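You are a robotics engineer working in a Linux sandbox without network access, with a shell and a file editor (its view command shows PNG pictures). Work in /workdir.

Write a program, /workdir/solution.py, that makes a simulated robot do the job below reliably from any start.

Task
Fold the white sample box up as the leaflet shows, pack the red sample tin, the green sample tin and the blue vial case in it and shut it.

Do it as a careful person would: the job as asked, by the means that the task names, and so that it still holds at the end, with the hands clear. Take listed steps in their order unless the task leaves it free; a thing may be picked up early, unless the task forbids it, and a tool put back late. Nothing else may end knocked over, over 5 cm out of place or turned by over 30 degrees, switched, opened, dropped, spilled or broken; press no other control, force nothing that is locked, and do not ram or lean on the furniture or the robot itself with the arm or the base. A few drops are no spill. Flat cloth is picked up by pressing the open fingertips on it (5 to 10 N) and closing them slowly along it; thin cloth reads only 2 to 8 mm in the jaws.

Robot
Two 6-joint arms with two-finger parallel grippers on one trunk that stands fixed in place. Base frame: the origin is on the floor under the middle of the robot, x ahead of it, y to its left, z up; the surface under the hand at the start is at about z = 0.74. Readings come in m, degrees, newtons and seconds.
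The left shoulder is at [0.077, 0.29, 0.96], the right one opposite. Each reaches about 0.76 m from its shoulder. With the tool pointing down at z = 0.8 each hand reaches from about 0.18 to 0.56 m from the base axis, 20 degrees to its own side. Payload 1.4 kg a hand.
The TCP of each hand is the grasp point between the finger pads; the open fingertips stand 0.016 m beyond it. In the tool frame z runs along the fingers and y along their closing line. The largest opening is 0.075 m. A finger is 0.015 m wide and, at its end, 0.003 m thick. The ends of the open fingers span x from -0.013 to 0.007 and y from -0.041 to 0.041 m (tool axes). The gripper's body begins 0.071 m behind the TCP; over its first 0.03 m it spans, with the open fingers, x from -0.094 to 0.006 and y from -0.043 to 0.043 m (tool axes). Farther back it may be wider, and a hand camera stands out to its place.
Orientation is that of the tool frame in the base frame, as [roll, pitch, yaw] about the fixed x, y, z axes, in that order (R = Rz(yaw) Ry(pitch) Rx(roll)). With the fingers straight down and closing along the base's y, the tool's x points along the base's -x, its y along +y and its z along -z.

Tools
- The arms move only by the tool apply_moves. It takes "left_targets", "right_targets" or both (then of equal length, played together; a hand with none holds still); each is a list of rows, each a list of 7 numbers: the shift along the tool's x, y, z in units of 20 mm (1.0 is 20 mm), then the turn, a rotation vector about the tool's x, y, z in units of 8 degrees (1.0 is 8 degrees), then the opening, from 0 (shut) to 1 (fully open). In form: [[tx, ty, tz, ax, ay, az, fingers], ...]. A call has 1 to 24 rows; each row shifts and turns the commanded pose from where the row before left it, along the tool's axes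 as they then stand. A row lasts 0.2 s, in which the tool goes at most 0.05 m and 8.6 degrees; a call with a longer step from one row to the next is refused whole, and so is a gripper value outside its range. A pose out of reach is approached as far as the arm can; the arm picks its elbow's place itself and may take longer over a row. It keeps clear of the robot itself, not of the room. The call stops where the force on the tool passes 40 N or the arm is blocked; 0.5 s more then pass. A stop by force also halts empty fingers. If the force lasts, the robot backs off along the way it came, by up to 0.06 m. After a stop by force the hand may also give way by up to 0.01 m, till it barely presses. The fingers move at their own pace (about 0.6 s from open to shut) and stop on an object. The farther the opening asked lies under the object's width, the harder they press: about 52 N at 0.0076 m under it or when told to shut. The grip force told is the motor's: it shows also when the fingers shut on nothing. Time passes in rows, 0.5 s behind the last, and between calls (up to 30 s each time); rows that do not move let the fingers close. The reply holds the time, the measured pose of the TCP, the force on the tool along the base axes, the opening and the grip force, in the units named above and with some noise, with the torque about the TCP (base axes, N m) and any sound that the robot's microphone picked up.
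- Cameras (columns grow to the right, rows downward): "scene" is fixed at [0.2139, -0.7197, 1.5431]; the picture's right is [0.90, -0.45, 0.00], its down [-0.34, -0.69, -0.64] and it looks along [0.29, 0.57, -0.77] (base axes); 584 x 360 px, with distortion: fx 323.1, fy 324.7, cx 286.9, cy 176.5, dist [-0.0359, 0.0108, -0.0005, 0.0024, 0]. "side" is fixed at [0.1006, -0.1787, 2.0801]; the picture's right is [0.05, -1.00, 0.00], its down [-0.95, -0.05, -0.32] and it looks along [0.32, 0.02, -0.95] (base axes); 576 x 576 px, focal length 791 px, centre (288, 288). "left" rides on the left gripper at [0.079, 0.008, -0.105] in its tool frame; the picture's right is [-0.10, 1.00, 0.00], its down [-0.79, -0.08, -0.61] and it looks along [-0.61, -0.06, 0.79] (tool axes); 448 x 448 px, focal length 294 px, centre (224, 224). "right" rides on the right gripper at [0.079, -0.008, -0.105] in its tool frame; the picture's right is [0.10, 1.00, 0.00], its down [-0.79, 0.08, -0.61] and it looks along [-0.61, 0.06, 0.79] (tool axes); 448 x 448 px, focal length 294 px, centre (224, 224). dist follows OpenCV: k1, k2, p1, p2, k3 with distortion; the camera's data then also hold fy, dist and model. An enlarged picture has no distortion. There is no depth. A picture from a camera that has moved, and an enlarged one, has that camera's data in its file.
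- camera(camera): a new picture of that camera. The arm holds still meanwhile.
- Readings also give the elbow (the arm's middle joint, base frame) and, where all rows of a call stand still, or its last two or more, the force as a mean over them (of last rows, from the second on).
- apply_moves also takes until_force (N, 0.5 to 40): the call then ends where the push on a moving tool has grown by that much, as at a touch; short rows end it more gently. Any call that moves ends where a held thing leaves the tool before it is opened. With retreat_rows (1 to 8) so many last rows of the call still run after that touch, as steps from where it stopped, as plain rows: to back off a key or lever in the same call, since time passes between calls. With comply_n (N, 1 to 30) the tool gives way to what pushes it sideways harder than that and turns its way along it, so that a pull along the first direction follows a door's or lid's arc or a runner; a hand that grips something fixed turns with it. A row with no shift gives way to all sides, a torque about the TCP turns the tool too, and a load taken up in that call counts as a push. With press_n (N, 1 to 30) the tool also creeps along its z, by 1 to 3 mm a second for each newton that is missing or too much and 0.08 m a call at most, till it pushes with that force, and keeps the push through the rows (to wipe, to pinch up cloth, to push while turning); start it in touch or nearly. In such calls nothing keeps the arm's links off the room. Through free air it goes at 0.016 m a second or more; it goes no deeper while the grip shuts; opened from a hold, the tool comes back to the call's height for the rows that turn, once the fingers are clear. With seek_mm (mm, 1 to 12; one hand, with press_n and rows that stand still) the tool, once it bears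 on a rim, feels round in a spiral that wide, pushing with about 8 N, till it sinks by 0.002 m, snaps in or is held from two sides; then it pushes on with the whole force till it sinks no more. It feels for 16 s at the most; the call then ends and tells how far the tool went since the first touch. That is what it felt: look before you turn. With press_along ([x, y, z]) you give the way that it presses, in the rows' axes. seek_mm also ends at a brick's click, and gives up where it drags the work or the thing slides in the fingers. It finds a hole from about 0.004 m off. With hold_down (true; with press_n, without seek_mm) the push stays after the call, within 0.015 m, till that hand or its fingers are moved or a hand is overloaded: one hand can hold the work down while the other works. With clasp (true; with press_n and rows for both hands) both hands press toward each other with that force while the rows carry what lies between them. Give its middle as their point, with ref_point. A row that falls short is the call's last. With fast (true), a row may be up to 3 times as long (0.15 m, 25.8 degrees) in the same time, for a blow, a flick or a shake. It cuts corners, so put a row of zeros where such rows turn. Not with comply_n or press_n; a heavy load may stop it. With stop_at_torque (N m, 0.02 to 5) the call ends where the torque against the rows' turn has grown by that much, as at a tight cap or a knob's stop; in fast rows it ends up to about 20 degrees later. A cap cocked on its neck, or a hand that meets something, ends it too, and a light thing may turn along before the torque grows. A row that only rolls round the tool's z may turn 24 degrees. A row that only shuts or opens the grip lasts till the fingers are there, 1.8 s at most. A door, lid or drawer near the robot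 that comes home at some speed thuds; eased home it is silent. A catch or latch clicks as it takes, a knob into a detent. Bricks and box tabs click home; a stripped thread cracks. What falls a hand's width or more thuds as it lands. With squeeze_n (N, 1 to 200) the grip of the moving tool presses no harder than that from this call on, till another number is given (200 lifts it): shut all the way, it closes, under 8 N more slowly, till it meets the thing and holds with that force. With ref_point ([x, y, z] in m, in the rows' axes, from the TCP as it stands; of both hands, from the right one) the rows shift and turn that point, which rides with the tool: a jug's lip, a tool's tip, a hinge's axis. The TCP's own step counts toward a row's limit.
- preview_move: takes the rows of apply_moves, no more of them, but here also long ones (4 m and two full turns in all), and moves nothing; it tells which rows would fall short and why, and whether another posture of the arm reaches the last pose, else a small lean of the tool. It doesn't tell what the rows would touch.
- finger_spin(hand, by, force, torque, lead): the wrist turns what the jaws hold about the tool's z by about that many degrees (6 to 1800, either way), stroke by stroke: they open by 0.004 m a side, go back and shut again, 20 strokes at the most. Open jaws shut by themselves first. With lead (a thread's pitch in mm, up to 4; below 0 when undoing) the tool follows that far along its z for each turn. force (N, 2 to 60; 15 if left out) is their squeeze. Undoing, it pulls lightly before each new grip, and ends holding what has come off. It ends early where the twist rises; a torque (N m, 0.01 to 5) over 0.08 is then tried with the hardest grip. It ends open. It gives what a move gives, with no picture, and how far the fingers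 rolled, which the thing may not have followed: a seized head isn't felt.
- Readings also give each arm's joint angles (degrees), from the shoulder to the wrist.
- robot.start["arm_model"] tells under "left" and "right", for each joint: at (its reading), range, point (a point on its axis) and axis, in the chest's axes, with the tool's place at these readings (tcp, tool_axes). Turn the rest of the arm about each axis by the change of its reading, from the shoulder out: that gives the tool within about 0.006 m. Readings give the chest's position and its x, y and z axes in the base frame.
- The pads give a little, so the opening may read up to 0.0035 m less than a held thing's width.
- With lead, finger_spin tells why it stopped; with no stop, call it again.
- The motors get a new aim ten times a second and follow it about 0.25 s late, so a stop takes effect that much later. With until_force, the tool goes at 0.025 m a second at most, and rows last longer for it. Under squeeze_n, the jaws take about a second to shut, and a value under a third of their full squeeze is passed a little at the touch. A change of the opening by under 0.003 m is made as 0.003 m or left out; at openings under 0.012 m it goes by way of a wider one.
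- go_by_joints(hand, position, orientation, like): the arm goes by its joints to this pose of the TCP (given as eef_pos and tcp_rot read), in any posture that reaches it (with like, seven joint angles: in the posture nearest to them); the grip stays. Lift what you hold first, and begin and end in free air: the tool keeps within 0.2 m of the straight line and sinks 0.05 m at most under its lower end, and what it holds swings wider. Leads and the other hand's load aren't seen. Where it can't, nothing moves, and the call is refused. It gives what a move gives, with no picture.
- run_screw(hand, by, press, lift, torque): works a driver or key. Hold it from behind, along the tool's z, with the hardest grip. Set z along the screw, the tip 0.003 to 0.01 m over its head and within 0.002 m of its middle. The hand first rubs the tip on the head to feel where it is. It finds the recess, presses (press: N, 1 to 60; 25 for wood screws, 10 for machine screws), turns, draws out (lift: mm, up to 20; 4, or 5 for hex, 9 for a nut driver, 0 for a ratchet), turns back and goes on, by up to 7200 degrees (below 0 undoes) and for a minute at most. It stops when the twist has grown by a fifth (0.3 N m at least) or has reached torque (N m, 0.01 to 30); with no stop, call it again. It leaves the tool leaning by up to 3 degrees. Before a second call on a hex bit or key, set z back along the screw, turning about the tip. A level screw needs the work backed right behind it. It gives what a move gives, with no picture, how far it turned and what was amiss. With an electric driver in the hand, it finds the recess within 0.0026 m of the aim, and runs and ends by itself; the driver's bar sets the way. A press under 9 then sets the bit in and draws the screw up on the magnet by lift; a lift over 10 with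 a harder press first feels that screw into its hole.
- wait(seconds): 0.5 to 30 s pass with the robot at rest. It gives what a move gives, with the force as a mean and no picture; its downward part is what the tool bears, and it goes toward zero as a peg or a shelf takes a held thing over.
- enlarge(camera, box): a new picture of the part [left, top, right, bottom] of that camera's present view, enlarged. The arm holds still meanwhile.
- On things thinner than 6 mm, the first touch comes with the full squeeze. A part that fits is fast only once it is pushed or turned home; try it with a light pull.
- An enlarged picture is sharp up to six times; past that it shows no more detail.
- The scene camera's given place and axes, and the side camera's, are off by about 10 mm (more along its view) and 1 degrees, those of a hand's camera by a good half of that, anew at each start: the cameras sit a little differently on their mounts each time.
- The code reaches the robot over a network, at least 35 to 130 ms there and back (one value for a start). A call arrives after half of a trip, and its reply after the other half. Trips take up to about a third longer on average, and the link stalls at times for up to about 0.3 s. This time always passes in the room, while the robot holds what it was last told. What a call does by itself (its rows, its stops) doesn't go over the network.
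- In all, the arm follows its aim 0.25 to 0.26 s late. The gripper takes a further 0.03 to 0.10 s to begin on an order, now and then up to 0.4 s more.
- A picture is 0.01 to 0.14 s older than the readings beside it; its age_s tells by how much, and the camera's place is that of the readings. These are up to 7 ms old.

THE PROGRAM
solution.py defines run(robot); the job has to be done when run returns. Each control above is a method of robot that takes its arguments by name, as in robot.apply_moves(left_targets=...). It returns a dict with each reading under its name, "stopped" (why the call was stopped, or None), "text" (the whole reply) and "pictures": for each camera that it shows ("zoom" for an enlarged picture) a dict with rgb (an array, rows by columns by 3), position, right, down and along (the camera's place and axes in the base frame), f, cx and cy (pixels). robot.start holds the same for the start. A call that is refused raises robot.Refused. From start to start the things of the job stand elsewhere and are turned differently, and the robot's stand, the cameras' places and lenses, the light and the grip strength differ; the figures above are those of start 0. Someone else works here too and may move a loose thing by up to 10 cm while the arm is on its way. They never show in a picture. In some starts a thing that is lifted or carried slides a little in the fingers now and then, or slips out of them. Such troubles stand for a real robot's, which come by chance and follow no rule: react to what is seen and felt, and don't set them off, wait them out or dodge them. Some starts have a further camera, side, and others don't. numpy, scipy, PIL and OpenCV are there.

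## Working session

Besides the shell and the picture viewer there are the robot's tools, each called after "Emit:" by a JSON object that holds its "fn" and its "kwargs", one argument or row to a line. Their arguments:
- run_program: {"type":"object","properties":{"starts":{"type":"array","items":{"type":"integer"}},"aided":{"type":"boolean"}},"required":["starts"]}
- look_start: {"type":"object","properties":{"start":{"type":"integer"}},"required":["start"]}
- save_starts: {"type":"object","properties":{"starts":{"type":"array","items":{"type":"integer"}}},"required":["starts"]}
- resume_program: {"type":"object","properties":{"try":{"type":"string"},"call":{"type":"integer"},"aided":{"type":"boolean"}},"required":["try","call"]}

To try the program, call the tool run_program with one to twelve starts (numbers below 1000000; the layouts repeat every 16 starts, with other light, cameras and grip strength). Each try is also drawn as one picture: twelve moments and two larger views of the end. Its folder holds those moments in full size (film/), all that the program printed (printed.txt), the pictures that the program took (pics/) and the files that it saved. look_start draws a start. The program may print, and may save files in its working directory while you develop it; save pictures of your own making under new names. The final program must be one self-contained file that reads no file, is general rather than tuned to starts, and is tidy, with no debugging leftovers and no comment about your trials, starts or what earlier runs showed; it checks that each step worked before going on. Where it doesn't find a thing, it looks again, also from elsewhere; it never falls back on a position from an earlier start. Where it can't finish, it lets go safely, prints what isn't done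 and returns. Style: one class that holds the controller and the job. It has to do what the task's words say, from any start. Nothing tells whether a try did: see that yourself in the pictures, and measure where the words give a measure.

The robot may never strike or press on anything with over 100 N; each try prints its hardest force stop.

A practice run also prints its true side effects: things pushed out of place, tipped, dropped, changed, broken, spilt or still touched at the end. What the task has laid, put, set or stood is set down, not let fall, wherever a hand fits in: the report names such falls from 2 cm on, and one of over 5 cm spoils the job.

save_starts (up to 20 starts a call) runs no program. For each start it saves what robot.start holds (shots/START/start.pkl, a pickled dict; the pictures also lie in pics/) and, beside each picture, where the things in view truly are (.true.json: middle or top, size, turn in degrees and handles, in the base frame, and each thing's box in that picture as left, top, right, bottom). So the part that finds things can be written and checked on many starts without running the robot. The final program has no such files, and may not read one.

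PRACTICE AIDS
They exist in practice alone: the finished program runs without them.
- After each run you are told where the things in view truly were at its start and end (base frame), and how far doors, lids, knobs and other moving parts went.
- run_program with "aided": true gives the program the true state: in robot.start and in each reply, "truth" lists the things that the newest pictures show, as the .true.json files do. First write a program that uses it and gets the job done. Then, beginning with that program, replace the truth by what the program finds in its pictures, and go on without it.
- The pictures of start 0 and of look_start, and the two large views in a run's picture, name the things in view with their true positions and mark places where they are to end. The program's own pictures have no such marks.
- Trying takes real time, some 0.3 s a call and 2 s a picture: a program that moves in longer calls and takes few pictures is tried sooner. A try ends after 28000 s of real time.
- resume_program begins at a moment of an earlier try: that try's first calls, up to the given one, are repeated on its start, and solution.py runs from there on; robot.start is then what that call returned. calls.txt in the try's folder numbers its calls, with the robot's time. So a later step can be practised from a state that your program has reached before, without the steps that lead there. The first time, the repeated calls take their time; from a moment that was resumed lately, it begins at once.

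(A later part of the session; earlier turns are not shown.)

```bash
cd /workdir && cat src/c_ctl.py
```

```text
# ---------------------------------------------------------------- the controller and the job

# Each arm's error in the joints, true less read, as five terms a joint: zero offset, flex, drag by friction,
# play, and a rest that fades with the posture. The estimate holds the box's x, y, z and yaw before them.
ERROR_MEAN = np.r_[np.zeros(12), np.full(6, -.12), np.zeros(12)]
ERROR_SPREAD = np.r_[1.5, 2.5, 3, 3, 2.5, 2, .01, .08, .2, .8, .7, .1, np.full(6, .07),
                     .01, .01, .01, .3, .5, .7, .2, .15, .2, .3, .35, .3]
SEARCH = [vec(x, y) for x in range(-100, 101, 25) for y in range(-100, 101, 25) if np.hypot(x, y) < 115]
MOST_STRAIN = 85.   # a command much farther from the hand than this counts as a blocked arm
STRETCHED = 46      # with the elbow straighter than this, the hand drifts from its readings for seconds after a move

PARKED = {LEFT: vec(310, 300, 900), RIGHT: vec(330, -330, 900)}
BEHIND_LID = vec(0, -280, 100)
OVERVIEW = vec(0, 110, 190), tool(0, 50, -90), 0    # from here the left camera sees the whole box with its lid
SHOULDER = vec(77, 290)     # the left one, from above
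# From where the left camera seeks the items (base frame), and the row in which they wait while the box is folded.
VANTAGES = [vec(300, 130, 960), vec(385, 30, 930), vec(400, 240, 950), vec(250, 260, 950), vec(320, -60, 915)]
WAITING_ROW = 250
FREE_DEPTH = 592    # the leaflet stands beyond this x
# The room that the flat blank and the fingers at its edges take up.
ROOM = np.array(mirrored([(90, -345), (180, -260), (180, 0), (150, 20), (150, 150), (100, 205)]), np.float32)
# Where the left hand holds the card down, how it is turned, and its force.
ON_BASE, ON_LID = ((0, 60), tool(0, 30, -70), 17), ((0, -150), tool(0, 32, -75), 23)
# How each lifted panel is swept: at which spot of its crease, with what turn and opening of the tool, how far the
# pushing fingertip stays from the card, the lean that the tool adds, the fold to reach, the force added for the ears,
# the fold to keep, and how the card is held meanwhile.
SWEEPS = {name: Record(**dict(zip(('spot', 'turn', 'opening', 'offset', 'lean', 'peak', 'extra', 'least', 'holder'), way)))
          for name, *way in (('near side', (-86.5, -40), tool(85, 8, 0), 70, 1, 0, 154, 9, 85, ON_BASE),
                             ('far side', (86.5, -45), tool(0, 18, 50), 0, 8, 20, 160, 9, 85, ON_BASE),
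                             ('near wing', (-82.3, -215), tool(85, 17, 60), 70, 1, 0, 161, 0, 92, ON_LID),
                             ('far wing', (82.3, -205), tool(0, 18, 50), 0, 8, 20, 160, 0, 92, ON_LID),
                             ('flap', (0, -283.2), tool(0, 10, 90), 0, 3, 0, 116, 0, 58, ON_LID))}
# The panels of the double front wall, and where along it and with what turn the left hand rolls it.
WALL, ROLL_X, ROLL_TURN = ('front', 'top', 'inner'), -58, tool(0, 26, 180)


class Unfinished(Exception):
    """The job can't go on."""


class Mishap(Exception):
    """A step went wrong; it may be tried again."""


class BoxJob:
    def __init__(self, robot):
        self.robot, self.state, self.cameras = robot, robot.start, list(robot.start['pictures'])
        self.mean = np.r_[0, 0, TABLE, 0, ERROR_MEAN, ERROR_MEAN]
        self.cov = np.diag(np.r_[15, 15, 3, 2, ERROR_SPREAD, ERROR_SPREAD] ** 2)
        self.folds = {name: 0. for name in NAMES[1:]}
        self.arms, self.items, self.edge, self.berth, self.held = {}, {}, None, None, None
        self.round, self.stopped, self.lost, self.taken_from = 0, False, False, None
        for k, hand in enumerate((LEFT, RIGHT)):
            chain = make_chain(robot.start['arm_model'][hand], vec(*robot.start['chest position']))
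            self.arms[hand] = Record(chain=chain, terms=slice(4 + 30 * k, 34 + 30 * k), drag=np.zeros(6),
                                     seen_at=chain.at, mount=None, tips=[None, None], eye=None, opening=FULL_OPENING, holds=None)
            self.find_mount(hand, make_view(robot.start['pictures'][hand]))
            self.resync(hand)

    # ------------------------------------------------------------ readings

    def call(self, control, **arguments):
        reply = getattr(self.robot, control)(**arguments)
        if 'left_eef_pos' in reply:
            self.state = reply
        return reply

    def read_pose(self, hand):
        return (vec(*self.state[hand + '_eef_pos']) * 1000,
                Rotation.from_euler('xyz', self.state[hand + '_tcp_rot'], degrees=True).as_matrix())

    def width(self, hand):
        return self.state[hand + '_width'] * 1000

    def grip(self, hand):
        return self.state[hand + '_grip_force']

    def read_joints(self, hand):
        return inverse(self.arms[hand].chain, *self.read_pose(hand), vec(*self.state[hand + '_joint angles'])[JOINTS], 5)[0]

    def error_terms(self, arm, q):
        """The matrix that takes an arm's part of the estimate to its joints' errors at the angles q."""
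        torques = gravity_torques(arm.chain, q)
        terms = np.ones(6), torques - USUAL_TORQUES, arm.drag, np.tanh(torques / .05), np.full(6, self.likeness(arm, q))
        return np.hstack([np.diag(term) for term in terms])

    @staticmethod
    def likeness(arm, q):
        return np.exp(-norm((q - arm.seen_at) * (1, 1, 1, 1, 1, .4)) / 60)

    def box_frame(self, mean=None):
        mean = self.mean if mean is None else mean
        return mean[:3], rz(mean[3])

    def to_box(self, place, turn):
        origin, axes = self.box_frame()
        return (place - origin) @ axes, axes.T @ turn

    def to_base(self, place, turn):
        origin, axes = self.box_frame()
        return origin + axes @ place, axes @ turn

    def true_pose(self, hand, q=None):
        """Where the fingers' end is taken to be, in the base frame."""
        arm = self.arms[hand]
        q = self.read_joints(hand) if q is None else q
        tcp, turn = forward(arm.chain, q + self.error_terms(arm, q) @ self.mean[arm.terms])[:2]
        return tcp + turn @ TIP, turn

    def tip(self, hand):
        """Where the fingers' end is taken to be, in the box's frame."""
        return self.to_box(*self.true_pose(hand))

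    def lag(self, hand):
        """From where the fingers' end is to where it was sent."""
        return self.aim(hand)[0] - self.tip(hand)[0]

    # ------------------------------------------------------------ motion

    def resync(self, hand):
        """Takes the measured pose as the commanded one, as the robot does after a stop."""
        arm = self.arms[hand]
        arm.command, arm.q = self.read_pose(hand), self.read_joints(hand)
        arm.drag, arm.strain, arm.trim, arm.load = np.zeros(6), np.zeros(6), np.zeros(6), push()

    def take_over(self, hand):
        """Sets the robot's commanded pose to a known one: that which the hand has now, in free air."""
        self.resync(hand)
        self.call('go_by_joints', hand=hand, position=self.state[hand + '_eef_pos'],
                  orientation=self.state[hand + '_tcp_rot'], like=self.state[hand + '_joint angles'])

    def aim(self, hand):
        """The pose that the hand was last sent to, in the box's frame, its opening and its load."""
        arm = self.arms[hand]
        return (*self.to_box(*self.true_pose(hand, arm.q)), arm.opening, arm.load)

    def command_for(self, arm, place, turn, load):
        """The pose to command so that the fingers' end truly comes to a pose in the box's frame and exerts a load."""
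        place, turn = self.to_base(place, turn)
        error = self.error_terms(arm, arm.q) @ self.mean[arm.terms]
        q, miss = inverse(arm.chain, place - turn @ TIP, turn, arm.q + error, 16)
        excess = q - np.clip(q, arm.chain.range[0] + error + 1, arm.chain.range[1] + error - 1)
        if miss > 3 or np.abs(excess).max() > 8:
            raise Mishap('a pose is out of reach')
        for _ in range(3 * excess.any()):   # at a joint's limit the tool's turn gives way, not its place
            tcp, turn, jacobian, _ = forward(arm.chain, q - excess)
            q[:3] += np.linalg.lstsq(jacobian[:3, :3], place - turn @ TIP - tcp, rcond=.05)[0]
        q = q - excess
        force, torque = load.reshape(2, 3) @ self.box_frame()[1].T
        jacobian = forward(arm.chain, q)[2]
        strain = (np.degrees(jacobian[:3]).T @ force / 1000
                  + jacobian[3:].T @ (torque + np.cross(turn @ TIP, force) / 1000)) / STIFFNESS
        strain *= MOST_STRAIN / max(norm(jacobian[:3] @ strain), MOST_STRAIN)
        q = q - self.error_terms(arm, q - error) @ self.mean[arm.terms]
        change = q - arm.q + .1 * (strain - arm.strain)
        arm.load, arm.strain = load, strain
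        arm.drag, arm.q = np.clip(arm.drag + np.sign(change) * np.maximum(np.abs(change) - .02, 0) / .08, -1, 1), q
        friction = DEAD_BAND + LOADED_BAND * (np.abs(gravity_torques(arm.chain, q)) - USUAL_TORQUES)
        return forward(arm.chain, np.clip(q + strain + friction * arm.drag + arm.trim, *arm.chain.range))[:2]

    def posture(self, hand, place, turn):
        """The true joint angles for a pose in the box's frame, and by how many millimetres they miss it."""
        chain, (place, turn) = self.arms[hand].chain, self.to_base(place, turn)
        return inverse(chain, place - turn @ TIP, turn, chain.at, 30)

    def leeway(self, hand, *stations):
        """By how many degrees the joints stay within their ranges at the worst of these stations."""
        arm, least = self.arms[hand], np.inf
        for station in stations:
            q, miss = self.posture(hand, *station[:2])
            q = q - self.error_terms(arm, q) @ self.mean[arm.terms]
            least = min(least, (q - arm.chain.range[0]).min(), (arm.chain.range[1] - q).min(), q[2] / 2 - 14, 40 - 40 * miss)
        return least

    def move(self, paths, step=25, swing=6, rest=0, mend=None, **options):
        """Takes each hand through its stations (place, turn, opening, load; None keeps one); both pass theirs together.

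        With mend, that share of the joints' present lag is added to the commands; without it, such additions fade.
        Returns the replies' text, which tells what was heard.
        """
        before = {hand: Record(**vars(arm)) for hand, arm in self.arms.items()}
        paths = {hand: self.complete(hand, path, max(map(len, paths.values()))) for hand, path in paths.items()}
        for hand in paths if mend else ():
            arm = self.arms[hand]
            arm.trim = .75 * arm.trim + mend * np.clip(arm.q - self.read_joints(hand), -5, 5)
        try:
            rows, ends = self.plan(paths, step, swing, rest, 1 if mend else .6)
        except Mishap:
            for hand, arm in before.items():
                vars(self.arms[hand]).update(vars(arm))
            raise
        heard = ''
        for first in range(0, ends[-1], 24):
            reply = self.call('apply_moves', **{hand + '_targets': rows[hand][first:first + 24] for hand in rows}, **options)
            heard += reply['text']
            trouble = reply['stopped'] or next((f'{key}: {reply[key]}' for key in reply if 'out of reach' in key), None)
            if trouble:
                pressing = {hand: [self.aim(hand)] for hand, arm in self.arms.items() if hand not in rows and arm.load.any()}
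                for hand in self.arms if reply['stopped'] else rows:
                    self.resync(hand)
                self.stopped, left = True, re.search(r'row (\d+).*left the tool', trouble)
                if not left or self.held:
                    raise Mishap(f'a move was cut short ({trouble})')
                # The robot also stops where a panel of the box passes out from between the fingers.
                if pressing:
                    self.move(pressing, rest=1)
                done = np.searchsorted(ends[:-1], first + int(left[1]))
                return heard + self.move({hand: path[done + 1:] for hand, path in paths.items()}, step, swing, rest, mend, **options)
        return heard

    def complete(self, hand, path, count):
        """The hand's present aim, then that many stations with nothing left out."""
        stations = [self.aim(hand)]
        for station in [*path, *[()] * (count - len(path))]:
            station = (*(station if isinstance(station, tuple) else (station,)), None, None, None, None)
            stations.append(tuple(old if new is None else new for old, new in zip(stations[-1], station)))
        return stations

    def plan(self, paths, step, swing, rest, fading):
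        """Each hand's rows for complete paths, and after how many of them each station is reached."""
        rows, ends = {hand: [] for hand in paths}, []
        for k in range(1, max(map(len, paths.values()))):
            legs = {hand: (path[k - 1], path[k], rotvec(path[k - 1][1].T @ path[k][1])) for hand, path in paths.items()}
            openings = {hand: path[k][2] for hand, path in paths.items()}
            count = max(int(max(.1, norm(goal[0] - start[0]) / step, norm(turn) / swing, norm(goal[3][:3] - start[3][:3]) / 5) - .02) + 1
                        for start, goal, turn in legs.values())
            for part in np.arange(1, count + 1) / count:
                for hand in paths:
                    self.arms[hand].trim = self.arms[hand].trim * fading
                self.add_rows(rows, openings, {hand: self.command_for(
                    self.arms[hand], start[0] + (goal[0] - start[0]) * part, start[1] @ rot(turn * part),
                    start[3] + (goal[3] - start[3]) * part) for hand, (start, goal, turn) in legs.items()})
            ends.append(max(map(len, rows.values())))
        for _ in range(rest):
            self.add_rows(rows, openings, {hand: self.arms[hand].command for hand in paths})
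        return rows, [*ends[:-1], ends[-1] + rest]

    def add_rows(self, rows, openings, poses):
        """Appends to each hand's rows as many as the longest way to these commanded poses needs."""
        ways = {hand: (place - self.arms[hand].command[0], rotvec(self.arms[hand].command[1].T @ turn))
                for hand, (place, turn) in poses.items()}
        count = max(int(max(norm(shift) / 49, norm(turn) / 8.5)) + 1 for shift, turn in ways.values())
        for hand, (shift, turn) in ways.items():
            arm = self.arms[hand]
            for k in range(count):
                axes = arm.command[1] @ rot(turn * k / count)
                rows[hand].append([*(shift @ axes / count / 20).tolist(), *(turn / count / 8).tolist(),
                                   float(np.clip(openings[hand] / FULL_OPENING, 0, 1))])
            arm.command, arm.opening = poses[hand], openings[hand]

    def clench(self, hand, opening, squeeze=200):
        """Moves the fingers alone and waits till they are there."""
        self.arms[hand].opening = opening
        self.call('apply_moves', **{hand + '_targets': [[0.] * 6 + [opening / FULL_OPENING]]}, squeeze_n=squeeze)

    def travel(self, hand, place, turn, opening, height=85, rest=1):
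        """Takes a hand to a pose by way of a height at which it passes over the box."""
        start, before = self.aim(hand)[:2]
        start, above = vec(*start[:2], max(start[2], height)), vec(*place[:2], max(place[2] + 15, height))
        path = [(start, None, None, push()), (above, turn, opening), place + 15 * UP, place + 6 * UP, place]
        if norm(rotvec(before.T @ turn)) > 100:     # a wide turn has to go the way that the joints can
            q = (self.posture(hand, start, before)[0] + self.posture(hand, above, turn)[0]) / 2
            tcp, halfway = self.to_box(*forward(self.arms[hand].chain, q)[:2])
            middle = tcp + halfway @ TIP
            path.insert(1, (vec(*middle[:2], max(middle[2], (start[2] + above[2]) / 2)), halfway))
        self.move({hand: path}, step=35, swing=8.3, rest=rest)

    # ------------------------------------------------------------ calibration

    def loosen_box(self, shift, turn):
        """Tells the estimate that the box may have moved by about so much."""
        self.cov[:4, :4] += np.diag(vec(shift, shift, 0, turn) ** 2)

    def find_mount(self, hand, view):
        """Notes where the hand's camera is said to sit and, once both open fingertips show, where it truly sits."""
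        arm = self.arms[hand]
        if arm.mount is None:
            tcp, turn = self.read_pose(hand)
            arm.mount = Record(eye=(view.eye - tcp) @ turn, turn=turn.T @ view.turn)
        if arm.eye is None and self.width(hand) > 70:
            arm.tips = [find_tip(view, arm.mount, self.width(hand), side) or known for side, known in zip((-1, 1), arm.tips)]
            arm.eye = find_eye(arm.tips, arm.mount) if all(arm.tips) else None

    def snap(self, hand):
        """A picture of a hand's camera, and the joint angles that the readings gave for it."""
        arm = self.arms[hand]
        if min(arm.q[2], arm.seen_at[2]) < STRETCHED + 4:
            self.call('wait', seconds=2.5)
        view = make_view(self.call('camera', camera=hand)['pictures'][hand])
        self.find_mount(hand, view)
        if arm.eye is None:
            raise Mishap('the camera does not make out its fingertips')
        turn = view.turn @ arm.mount.turn.T
        return view, inverse(arm.chain, view.eye - turn @ arm.mount.eye, turn, self.read_joints(hand), 5)[0]

    def camera_pose(self, hand, q):
        """The axes and the eye of a hand's camera in the base frame."""
        arm = self.arms[hand]
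        place, turn = self.true_pose(hand, q)
        return turn @ arm.mount.turn, place + turn @ (arm.eye - TIP)

    def look(self, hand, loose=None, guesses=({},), wide=False):
        """Fits the box to a hand's picture, and so mends the estimate and the loose folds (name: spread).

        The fit sets out from each of the guesses, which are folds that differ from those believed.
        With wide, the box is also sought all round where that fit explains the picture badly.
        """
        arm, loose = self.arms[hand], loose or {}
        view, q = self.snap(hand)
        view.dark &= own_shape(view, arm.eye, arm.mount.turn, self.width(hand))     # shadows are as dark as the fingers
        rest, kept = np.arange(arm.terms.stop - 6, arm.terms.stop), self.likeness(arm, q) * .9
        self.mean[rest] *= kept
        self.cov[rest] *= kept
        self.cov[:, rest] *= kept
        self.cov[rest, rest] += (1 - kept ** 2) * ERROR_SPREAD[-6:] ** 2
        arm.seen_at = q
        fit = self.fit_box(arm, view, q, self.cov, loose, guesses)
        if wide and len(fit.fitting) < max(25, 1.5 * len(fit.missing)):
            cov = self.cov + np.diag(np.r_[60, 60, 0, 10, np.zeros(60)] ** 2)
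            moved = self.fit_box(arm, view, q, cov, loose, guesses[:1], SEARCH)
            fit = moved if moved.score > max(fit.score, 20) + 30 else fit
        fit.view, fit.good = view, len(fit.fitting) > max(25, .6 * len(fit.missing))
        self.lost = not fit.good
        if fit.good:
            self.folds, self.mean, self.cov = fit.folds, fit.mean, fit.new_cov
        return fit

    def fit_box(self, arm, view, q, cov, loose, guesses, shifts=None):
        """The best fit from these guesses and shifts of the box, with the estimate that follows from it."""
        terms = self.error_terms(arm, q)
        tcp, turn, jacobian, _ = forward(arm.chain, q + terms @ self.mean[arm.terms])
        # How the tool's pose about its TCP, as seen from the box, changes with the estimate.
        effect = np.zeros((6, len(self.mean)))
        effect[:, arm.terms], effect[:3, :3] = jacobian @ terms, -np.eye(3)
        effect[:, 3] = -np.r_[np.radians(np.cross(UP, tcp - self.mean[:3])), UP]
        spread = effect @ cov @ effect.T + np.diag(vec(.3, .3, .3, .1, .1, .1) ** 2)
        root = np.linalg.cholesky(spread)

        def model(folds, x):
            change = root @ x[:6]
            axes = rot(change[3:]) @ turn
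            eye, camera = self.to_box(tcp + change[:3] + axes @ arm.eye, axes @ arm.mount.turn)
            return {**folds, **{name: folds[name] + loose[name] * v for name, v in zip(loose, x[6:])}}, camera, eye

        if shifts is None:
            doubt = (2.5 * np.sqrt(np.trace(spread[:3, :3])) + 5 * np.sqrt(np.trace(spread[3:, 3:]))
                     + 2 * max(loose.values(), default=0))
            reaches = [reach for reach in (70, 50, 30, 20, 14, 8) if reach < doubt + 10]
            starts = [(reaches[k:], np.zeros(6)) for k in range(min(3, len(reaches)))]
        else:
            starts = [((40, 28, 18, 10), np.linalg.solve(root, effect[:, :2] @ shift)) for shift in shifts]
        fit, best = None, -np.inf
        for guess in guesses:
            for reaches, x in starts:
                trial = fit_edges(view, partial(model, {**self.folds, **guess}), (*reaches, 5, 3, 3), np.r_[x, np.zeros(len(loose))])
                merit = trial.score - 3 * (guess is not guesses[0]) - .5 * sum(support(trial, name)[1] for name in guess)
                if merit > best:
                    fit, best = trial, merit
        gain = cov @ effect.T @ np.linalg.inv(root).T
        fit.mean, fit.new_cov = self.mean + gain @ fit.x[:6], cov - gain @ (np.eye(6) - fit.cov[:6, :6]) @ gain.T
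        return fit

    def approach(self, hand, place, turn, opening, loose=None, guesses=({},), height=85):
        """Takes a hand to a place above the box and looks, till it is there by what it sees."""
        for _ in range(3):
            self.travel(hand, place, turn, opening, height)
            fit = self.look(hand, loose, guesses, wide=not self.arms[OTHER[hand]].load.any())
            if not fit.good:
                raise Mishap('the box is not where it was')
            if norm(self.tip(hand)[0] - place) < 18:
                return fit
            height = place[2]
        raise Mishap('the hand does not get to its place')

    def guesses(self, name, others):
        """Guesses for a fold: as believed, or one of these other angles."""
        return [{name: self.folds[name]}, *({name: fold} for fold in others if abs(fold - self.folds[name]) >= 8)]

    def gauge(self, hand, name, others=(), **loose):
        """Measures a fold, which is as believed or near one of the other angles."""
        if not self.look(hand, {name: 5, **loose}, self.guesses(name, others)).good:
            raise Mishap('the box is not where it was')
        return self.folds[name]
```

Emit:
{"fn": "resume_program", "kwargs": {
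  "try": "079_start108",
  "call": 128,
  "aided": true
}}

```text
start 108: the program ran to its end; ended at 302 s after 32 calls; force stops 1, the hardest at 40 N; side effects: none; picture: runs/080_start108/film.png
truly, at the start (base frame, m): white sample box middle [0.407, -0.133, 0.741], turned 153.0 degrees; red sample tin middle [0.34, 0.133, 0.75], turned -117.0 degrees; white sample box inside top [0.407, -0.134, 0.743], turned 153.0 degrees; green sample tin middle [0.512, 0.163, 0.75], turned -84.0 degrees; blue vial case middle [0.514, 0.268, 0.75], turned -65.0 degrees; white sample box right side middle [0.308, -0.083, 0.741], turned to 0.0 degrees (shut 90.0, open 0.0); white sample box right back ear middle [0.261, -0.178, 0.741], turned to 0.0 degrees (shut 90.0, open 0.0); white sample box back wall middle [0.36, -0.228, 0.741], turned to -0.0 degrees (shut 90.0, open 0.0); white sample box right front ear middle [0.356, 0.013, 0.741], turned to -0.0 degrees (shut 90.0, open 0.0); white sample box front wall middle [0.455, -0.038, 0.741], turned to -0.0 degrees (shut 90.0, open 0.0); white sample box right lid wing middle [0.223, -0.276, 0.741], turned to 0.0 degrees (shut 90.0, open 0.0); white sample box wall top middle [0.467, -0.013, 0.741], turned to -0.0 degrees (shut 90.0, open 0.0); white sample box inner wall middle [0.48, 0.012, 0.741], turned to 0.0 degrees (shut 90.0, open 0.0); white sample box lid middle [0.315, -0.318, 0.741], turned to 0.0 degrees (shut 90.0, open 0.0); white sample box left side middle [0.507, -0.183, 0.741], turned to 0.0 degrees (shut 90.0, open 0.0); white sample box left back ear middle [0.46, -0.277, 0.741], turned to 0.0 degrees (shut 90.0, open 0.0)
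truly, at the end (base frame, m): white sample box middle [0.398, -0.099, 0.742], turned -179.0 degrees; red sample tin middle [0.276, 0.248, 0.75], turned -123.0 degrees; white sample box inside top [0.398, -0.101, 0.743], turned -179.0 degrees; green sample tin middle [0.348, 0.247, 0.75], turned -105.0 degrees; blue vial case middle [0.514, 0.268, 0.75], turned -65.0 degrees; white sample box left lid wing middle [0.502, -0.308, 0.742], turned to 0.1 degrees (shut 90.0, open 0.0); white sample box lid middle [0.401, -0.306, 0.741], turned to 0.1 degrees (shut 90.0, open 0.0); white sample box left back ear middle [0.504, -0.197, 0.766], turned to -40.5 degrees (shut 90.0, open 0.0); white sample box lid flap middle [0.403, -0.403, 0.742], turned to 0.5 degrees (shut 90.0, open 0.0); white sample box back wall middle [0.4, -0.205, 0.742], turned to -0.1 degrees (shut 90.0, open 0.0); white sample box right lid wing middle [0.302, -0.311, 0.749], turned to 22.5 degrees (shut 90.0, open 0.0); white sample box left side middle [0.485, -0.098, 0.766], turned to 89.4 degrees (shut 90.0, open 0.0); white sample box right back ear middle [0.29, -0.206, 0.75], turned to 0.2 degrees (shut 90.0, open 0.0); box leaflet middle [0.717, -0.125, 0.873], turned -98.0 degrees; white sample box inner wall middle [0.396, 0.063, 0.742], turned to -0.1 degrees (shut 90.0, open 0.0); white sample box right side middle [0.288, -0.101, 0.75], turned to 20.8 degrees (shut 90.0, open 0.0)
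truly, parts that move: white sample box right side turns from 90 (shut) to 0 (open) degrees: 0 at the start, 0 to 46.4 on the way, 20.8 at the end; white sample box right back ear turns from 90 (shut) to 0 (open) degrees: 0 at the start, 0 to 0.4 on the way, 0.2 at the end; white sample box back wall turns from 90 (shut) to 0 (open) degrees: -0 at the start, -0.2 to 0.3 on the way, -0.1 at the end; white sample box right front ear turns from 90 (shut) to 0 (open) degrees: -0 at the start, -0 to 0.3 on the way, 0.3 at the end; white sample box front wall turns from 90 (shut) to 0 (open) degrees: -0 at the start, -0 to 0.5 on the way, 0.3 at the end; white sample box right lid wing turns from 90 (shut) to 0 (open) degrees: 0 at the start, 0 to 48.5 on the way, 22.5 at the end; white sample box wall top turns from 90 (shut) to 0 (open) degrees: -0 at the start, -0 to -0 on the way, -0 at the end; white sample box inner wall turns from 90 (shut) to 0 (open) degrees: 0 at the start, -0.1 to 0 on the way, -0.1 at the end
```

```bash
cd /workdir && cat runs/080_start108/dbg.txt | cut -c1-220; tail -5 runs/080_start108/printed.txt | cut -c1-300; cat src/x_dbg.py
```

```text
TRIAL -1 21 4 10 0.7 15 0.2 -3
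130 look r ok 150 - 4 dp [-0.7  2.2 -0.6] dr [0.2 0.4 0.1] fw=0(47, 0)
130 over [97.8 54.9] lean -1.8 F [0.3 2. ] w 75.0 g 0 wing [  99.2 -212.1    2.4] 0.3
131 landed [97.9 -0.1] lean -1.4 F [ 1.6 18.4] w 55.9 g 0 wing [  99.2 -212.1    2.4] 0.3
132 close [96.  -0.4] lean -1.1 F [ 5.  12.6] w 51.8 g 0 wing [  99.2 -212.1    2.4] 0.3
133 close [96.5 -0.2] lean -1.0 F [ 3.  12.4] w 48.4 g 3 wing [  98.1 -213.1    2.4] 0.5
134 close [97.7 -0.4] lean -1.3 F [-5.6 15.9] w 43.2 g 0 wing [  97.1 -213.     1.4] -0.2
135 close [99.7 -0.2] lean -1.5 F [-5.5 16.1] w 39.0 g 0 wing [  97.1 -213.     1.4] -0.2
136 close [101.4  -0.6] lean -1.5 F [-4.5 16.1] w 35.8 g 0 wing [  97.1 -213.     1.4] -0.2
137 eased [98.9 -0.7] lean -2.1 F [-2.6 23.1] w 39.4 g 0 wing [  97.1 -213.     1.4] -0.3
138 bite [99.1 -2. ] lean -1.7 F [ 4.  20.2] w 32.7 g 8 wing [  97.1 -213.     1.4] -0.1
139 roll [97.7 -0.1] lean 1.6 F [ 4.1 15.8] w 27.3 g 0 wing [  97.1 -213.     1.4] 0.1
140 roll [97.6  0.7] lean 4.6 F [ 5.4 13. ] w 27.2 g 0 wing [  97.1 -213.     1.4] 0.1
141 roll [97.6  1.6] lean 8.0 F [ 4.8 12.8] w 27.1 g 0 wing [  97.1 -213.     1.4] 0.1
142 roll [97.5  2.3] lean 10.8 F [ 5.7 11.2] w 27.1 g 0 wing [  97.1 -213.     1.4] 0.1
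TRIAL -3.5 21 0 10 0.7 15 0.2 -3
146 look r ok 150 - 5 dp [ 3.1  0.7 -0.1] dr [0.  0.1 0.5] fw=1(47, 0)
146 over [101.3  53.5] lean -4.1 F [0.3 2.7] w 75.0 g 0 wing [  99.6 -212.2    2.4] 0.1
147 landed [98.6 -1.2] lean -3.7 F [-2.8 17.6] w 55.9 g 0 wing [  99.6 -212.2    2.4] 0.1
148 close [97.5 -1.3] lean -3.3 F [ 4.  12.7] w 51.8 g 0 wing [ 100.6 -212.3    1.4] 0.1
149 close [97.8 -1.2] lean -3.2 F [ 3.8 11. ] w 49.0 g 6 wing [  99.6 -212.2    2.4] 0.7
150 close [98.9 -1.7] lean -3.5 F [-3.6 16.4] w 45.1 g 6 wing [  98.6 -212.2    1.4] 0.1
151 close [100.   -1.6] lean -3.6 F [-2.5 16.2] w 40.7 g 3 wing [  97.6 -212.2    2.4] 1.5
152 close [100.4  -1.6] lean -4.2 F [-3.2 15.9] w 37.5 g 9 wing [  96.6 -212.2    2.4] 1.0
153 eased [100.9  -2.3] lean -4.2 F [-1.6 22.5] w 40.5 g 0 wing [  96.6 -212.2    1.4] 0.3
154 bite [99.  -2.4] lean -4.5 F [ 2.7 23.3] w 37.4 g 13 wing [  96.6 -212.2    2.4] 0.4
155 roll [100.4  -0.8] lean -0.2 F [ 2.6 18.1] w 37.4 g 12 wing [  96.6 -212.2    3.4] 4.3
156 roll [99.9  0.7] lean 3.6 F [ 3.9 18.6] w 37.4 g 13 wing [  96.6 -212.2    4.4] 8.2
157 roll [99.3  2. ] lean 7.7 F [ 2.7 18.4] w 37.0 g 12 wing [  96.6 -212.2    5.4] 12.3
158 roll [98.5  3.4] lean 11.1 F [ 3.3 16.6] w 37.1 g 12 wing [  95.6 -212.2    6.4] 15.3


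np.set_printoptions(precision=1, suppress=True, linewidth=200)
TRUE_NAMES = {'right side': 'near side', 'left side': 'far side', 'right back ear': 'near back ear', 'left back ear': 'far back ear',
  'right front ear': 'near front ear', 'left front ear': 'far front ear', 'front wall': 'front', 'wall top': 'top', 'inner wall': 'inner',
  'back wall': 'back', 'lid': 'lid', 'right lid wing': 'near wing', 'left lid wing': 'far wing', 'lid flap': 'flap'}
def log(*a):
    with open('dbg.txt', 'a') as f: print(*a, file=f)
def short(n): return ''.join(w[0] for w in n.split()) if ' ' in n else n
class Dbg(BoxJob):
    n = 0; truth = None
    def call(s, control, **k):
        r = BoxJob.call(s, control, **k); s.n += 1; s.truth = r.get('truth', s.truth)
        if 'left_eef_pos' in r:
            for l in r['text'].split('\n'):
                if l.strip() and not l.startswith(('time_s', 'left_', 'right_', 'chest', 'left joints', 'right joints', 'stops so far')): log('   MSG', s.n, l[:200])
            if control == 'apply_moves':
                with open('joints.txt', 'a') as f:
                    for h, a in s.arms.items():
                        if h+'_targets' in k: print(s.n, int(h == RIGHT), *np.round(np.r_[a.q, s.read_joints(h)-a.q, a.drag, a.strain, a.trim], 3), file=f)
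        return r
    def mark(s, tag):
        import pickle
        d = {k: v for k, v in s.__dict__.items() if k not in ('robot', 'state', 'v0')}
        d['pics0'] = {c: {k: (np.zeros(np.shape(v), np.uint8) if k == 'rgb' else v) for k, v in p.items()} for c, p in getattr(s, 'pics0', None).items()}
        d['state0'] = {k: v for k, v in s.state.items() if k != 'pictures'}
        pickle.dump(d, open(f'mark_{tag}.pkl', 'wb')); log(f'MARK {tag} call {s.n} t={s.state["time_s"]:.0f}')
    @classmethod
    def make(c, robot):
        if 'SAVED' not in globals():
            s = c(robot); s.pics0 = robot.start['pictures']; return s
        import pickle, base64, zlib
        s = c.__new__(c); s.__dict__.update(pickle.loads(zlib.decompress(base64.b64decode(SAVED)))); s.robot = robot; s.state = robot.start
        for a in s.arms.values(): a.trim = getattr(a, 'trim', np.zeros(6))
        s.round = 0; s.stopped = s.lost = False
        if not hasattr(s, 'berth'): s.berth = s.mean[:2].copy()
        if 'left_eef_pos' not in s.state: s.call('wait', seconds=.5)
        return s
    def tfolds(s):
        return {TRUE_NAMES.get(t['name'][17:], t['name'][17:]): t['now'] for t in s.truth or [] if 'now' in t and t['name'].startswith('white sample box')}
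    def tbox(s):
        for t in s.truth or []:
            if t['name'] == 'white sample box': return vec(t['centre'][0]*1000, t['centre'][1]*1000, t['centre'][2]*1000-1.5, (t['yaw'] % 360)-180, t['tilt'])
    def from_truth(s):
        s.truth = s.truth or s.robot.start['truth']; b = s.tbox(); s.mean[[0, 1, 3]] = b[[0, 1, 3]]; s.folds.update(s.tfolds())
        s.cov[:4, :] = 0; s.cov[:, :4] = 0; s.cov[:4, :4] = np.diag(vec(1, 1, .5, .5)**2)
    def ang(s):
        b = s.tbox(); o = ' '.join(f'{short(k)}={v:.0f}' for k, v in sorted(s.tfolds().items()) if abs(v) > .7 and (abs(v-89.6) > 1.5 or k in ('lid', 'back', 'flap')))
        return o + ('' if b is None else f' | d {b[:4]-s.mean[:4]} t{b[4]:.0f}'.replace('  ', ' '))
    def say(s, h, tag=''):
        p, R = s.tip(h); a = s.aim(h)
        log(s.n, tag, h[0], p, 'e', p-a[0], 'r', rotvec(R@a[1].T), 'F', vec(*s.state[h+'_wrist_force'])@s.box_frame()[1], 'w', round(s.state[h+'_width']*1000, 1), 'g', round(s.state[h+'_grip_force']), s.ang())
    def look(s, h, loose=None, guesses=({},), wide=False):
        import pickle
        pickle.dump((h, loose, guesses, {k: v for k, v in s.__dict__.items() if k in ('mean', 'cov', 'folds', 'arms')}, {k: v for k, v in s.state.items() if k != 'pictures'}), open(f'look{s.n+1:03d}.pkl', 'wb'))
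        p0, R0 = s.tip(h); f = BoxJob.look(s, h, loose, guesses, wide)
        if f is None: log(s.n, 'look', h, 'no eye'); return f
        p, R = s.tip(h)
        log(s.n, 'look', h[0], 'ok' if f.good else 'BAD', len(f.fitting), '-', len(f.missing), 'dp', p-p0, 'dr', rotvec(R@R0.T), ' '.join(f'{short(k)}={s.folds[k]:.0f}{support(f, k)}' for k in loose or {}))
        im = cv2.resize(np.ascontiguousarray(f.view.rgb[..., ::-1]), None, fx=2, fy=2, interpolation=cv2.INTER_CUBIC)
        for pts, col, r in ((f.found.expected, (0, 0, 255), 6), (f.found.pixels, (0, 255, 0), 4)):
            for u in pts: cv2.circle(im, tuple(int(round(a)) for a in ((u+.5)*2-.5)*4), r, col, -1, cv2.LINE_AA, 2)
        cv2.imwrite(f'fit{s.n:03d}.jpg', im)
        return f
    def zoom(s, cam, p=(0, 0, 20), size=330):
        v = make_view(s.pics0[cam]) if not hasattr(s, 'v0') or cam not in s.v0 else s.v0[cam]
        s.v0 = {**getattr(s, 'v0', {}), cam: v}
        c = (s.to_base(vec(*p), np.eye(3))[0]-v.eye)@v.turn; uv = project(v, c); r = size/2*v.focal[0]/c[2]; uv = np.clip(uv, r, v.size-r)
        return s.call('enlarge', camera=cam, box=[int(uv[0]-r), int(uv[1]-r), int(uv[0]+r), int(uv[1]+r)])
    def titem(s, n):
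        for t in s.truth or []:
            if t['name'] == n: return vec(t['centre'][0]*1000, t['centre'][1]*1000, t['centre'][2]*1000-750.5, t['yaw'], t['tilt'])
    def trace(s, h, tag):
        if h is None:
            log('==', s.n, f't={s.state["time_s"]:.0f}', tag, s.ang())
            if tag.startswith('MISHAP'): print(' ', s.n, s.last, tag[:150])
            elif tag == getattr(s, 'last', None): print(' ', s.n, 'again:', tag)
            else: s.last = tag
        elif isinstance(tag, dict):
            log(s.n, 'items', *(f'{n[0]} {f.place} y{f.yaw%180:.0f} m{f.misfit:.1f} T{s.titem(n)};' for n, f in tag.items() if f))
        else: s.say(h, tag)
    def go(s, until=None):
        try:
            if not hasattr(s, 'todo'):
                for h in s.arms: s.take_over(h)
                g = s.steps()
                for _ in range(2):
                    what, step, *a = next(g); s.attempt(what, step, *a)
                s.todo = [(k+2, what, step.__name__, a) for k, (what, step, *a) in enumerate(g)]
                log('edge', s.edge, 'route', s.plan_route())
            while s.todo and s.todo[0][0] != until:
                k, what, step, a = s.todo[0]; s.mark(k); s.last = None
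                s.attempt(what, getattr(s, step), *a); s.todo.pop(0)
            s.mark(until or 'end')
            print('DONE', f't={s.state["time_s"]:.0f}', s.ang())
        except (Unfinished, s.robot.Refused) as trouble:
            print('FAILED', s.n, getattr(s, 'todo', [[0]])[0][0], trouble, s.ang())
        if until is None:
            with suppress(Mishap, s.robot.Refused): s.recover(); s.park(RIGHT)
```

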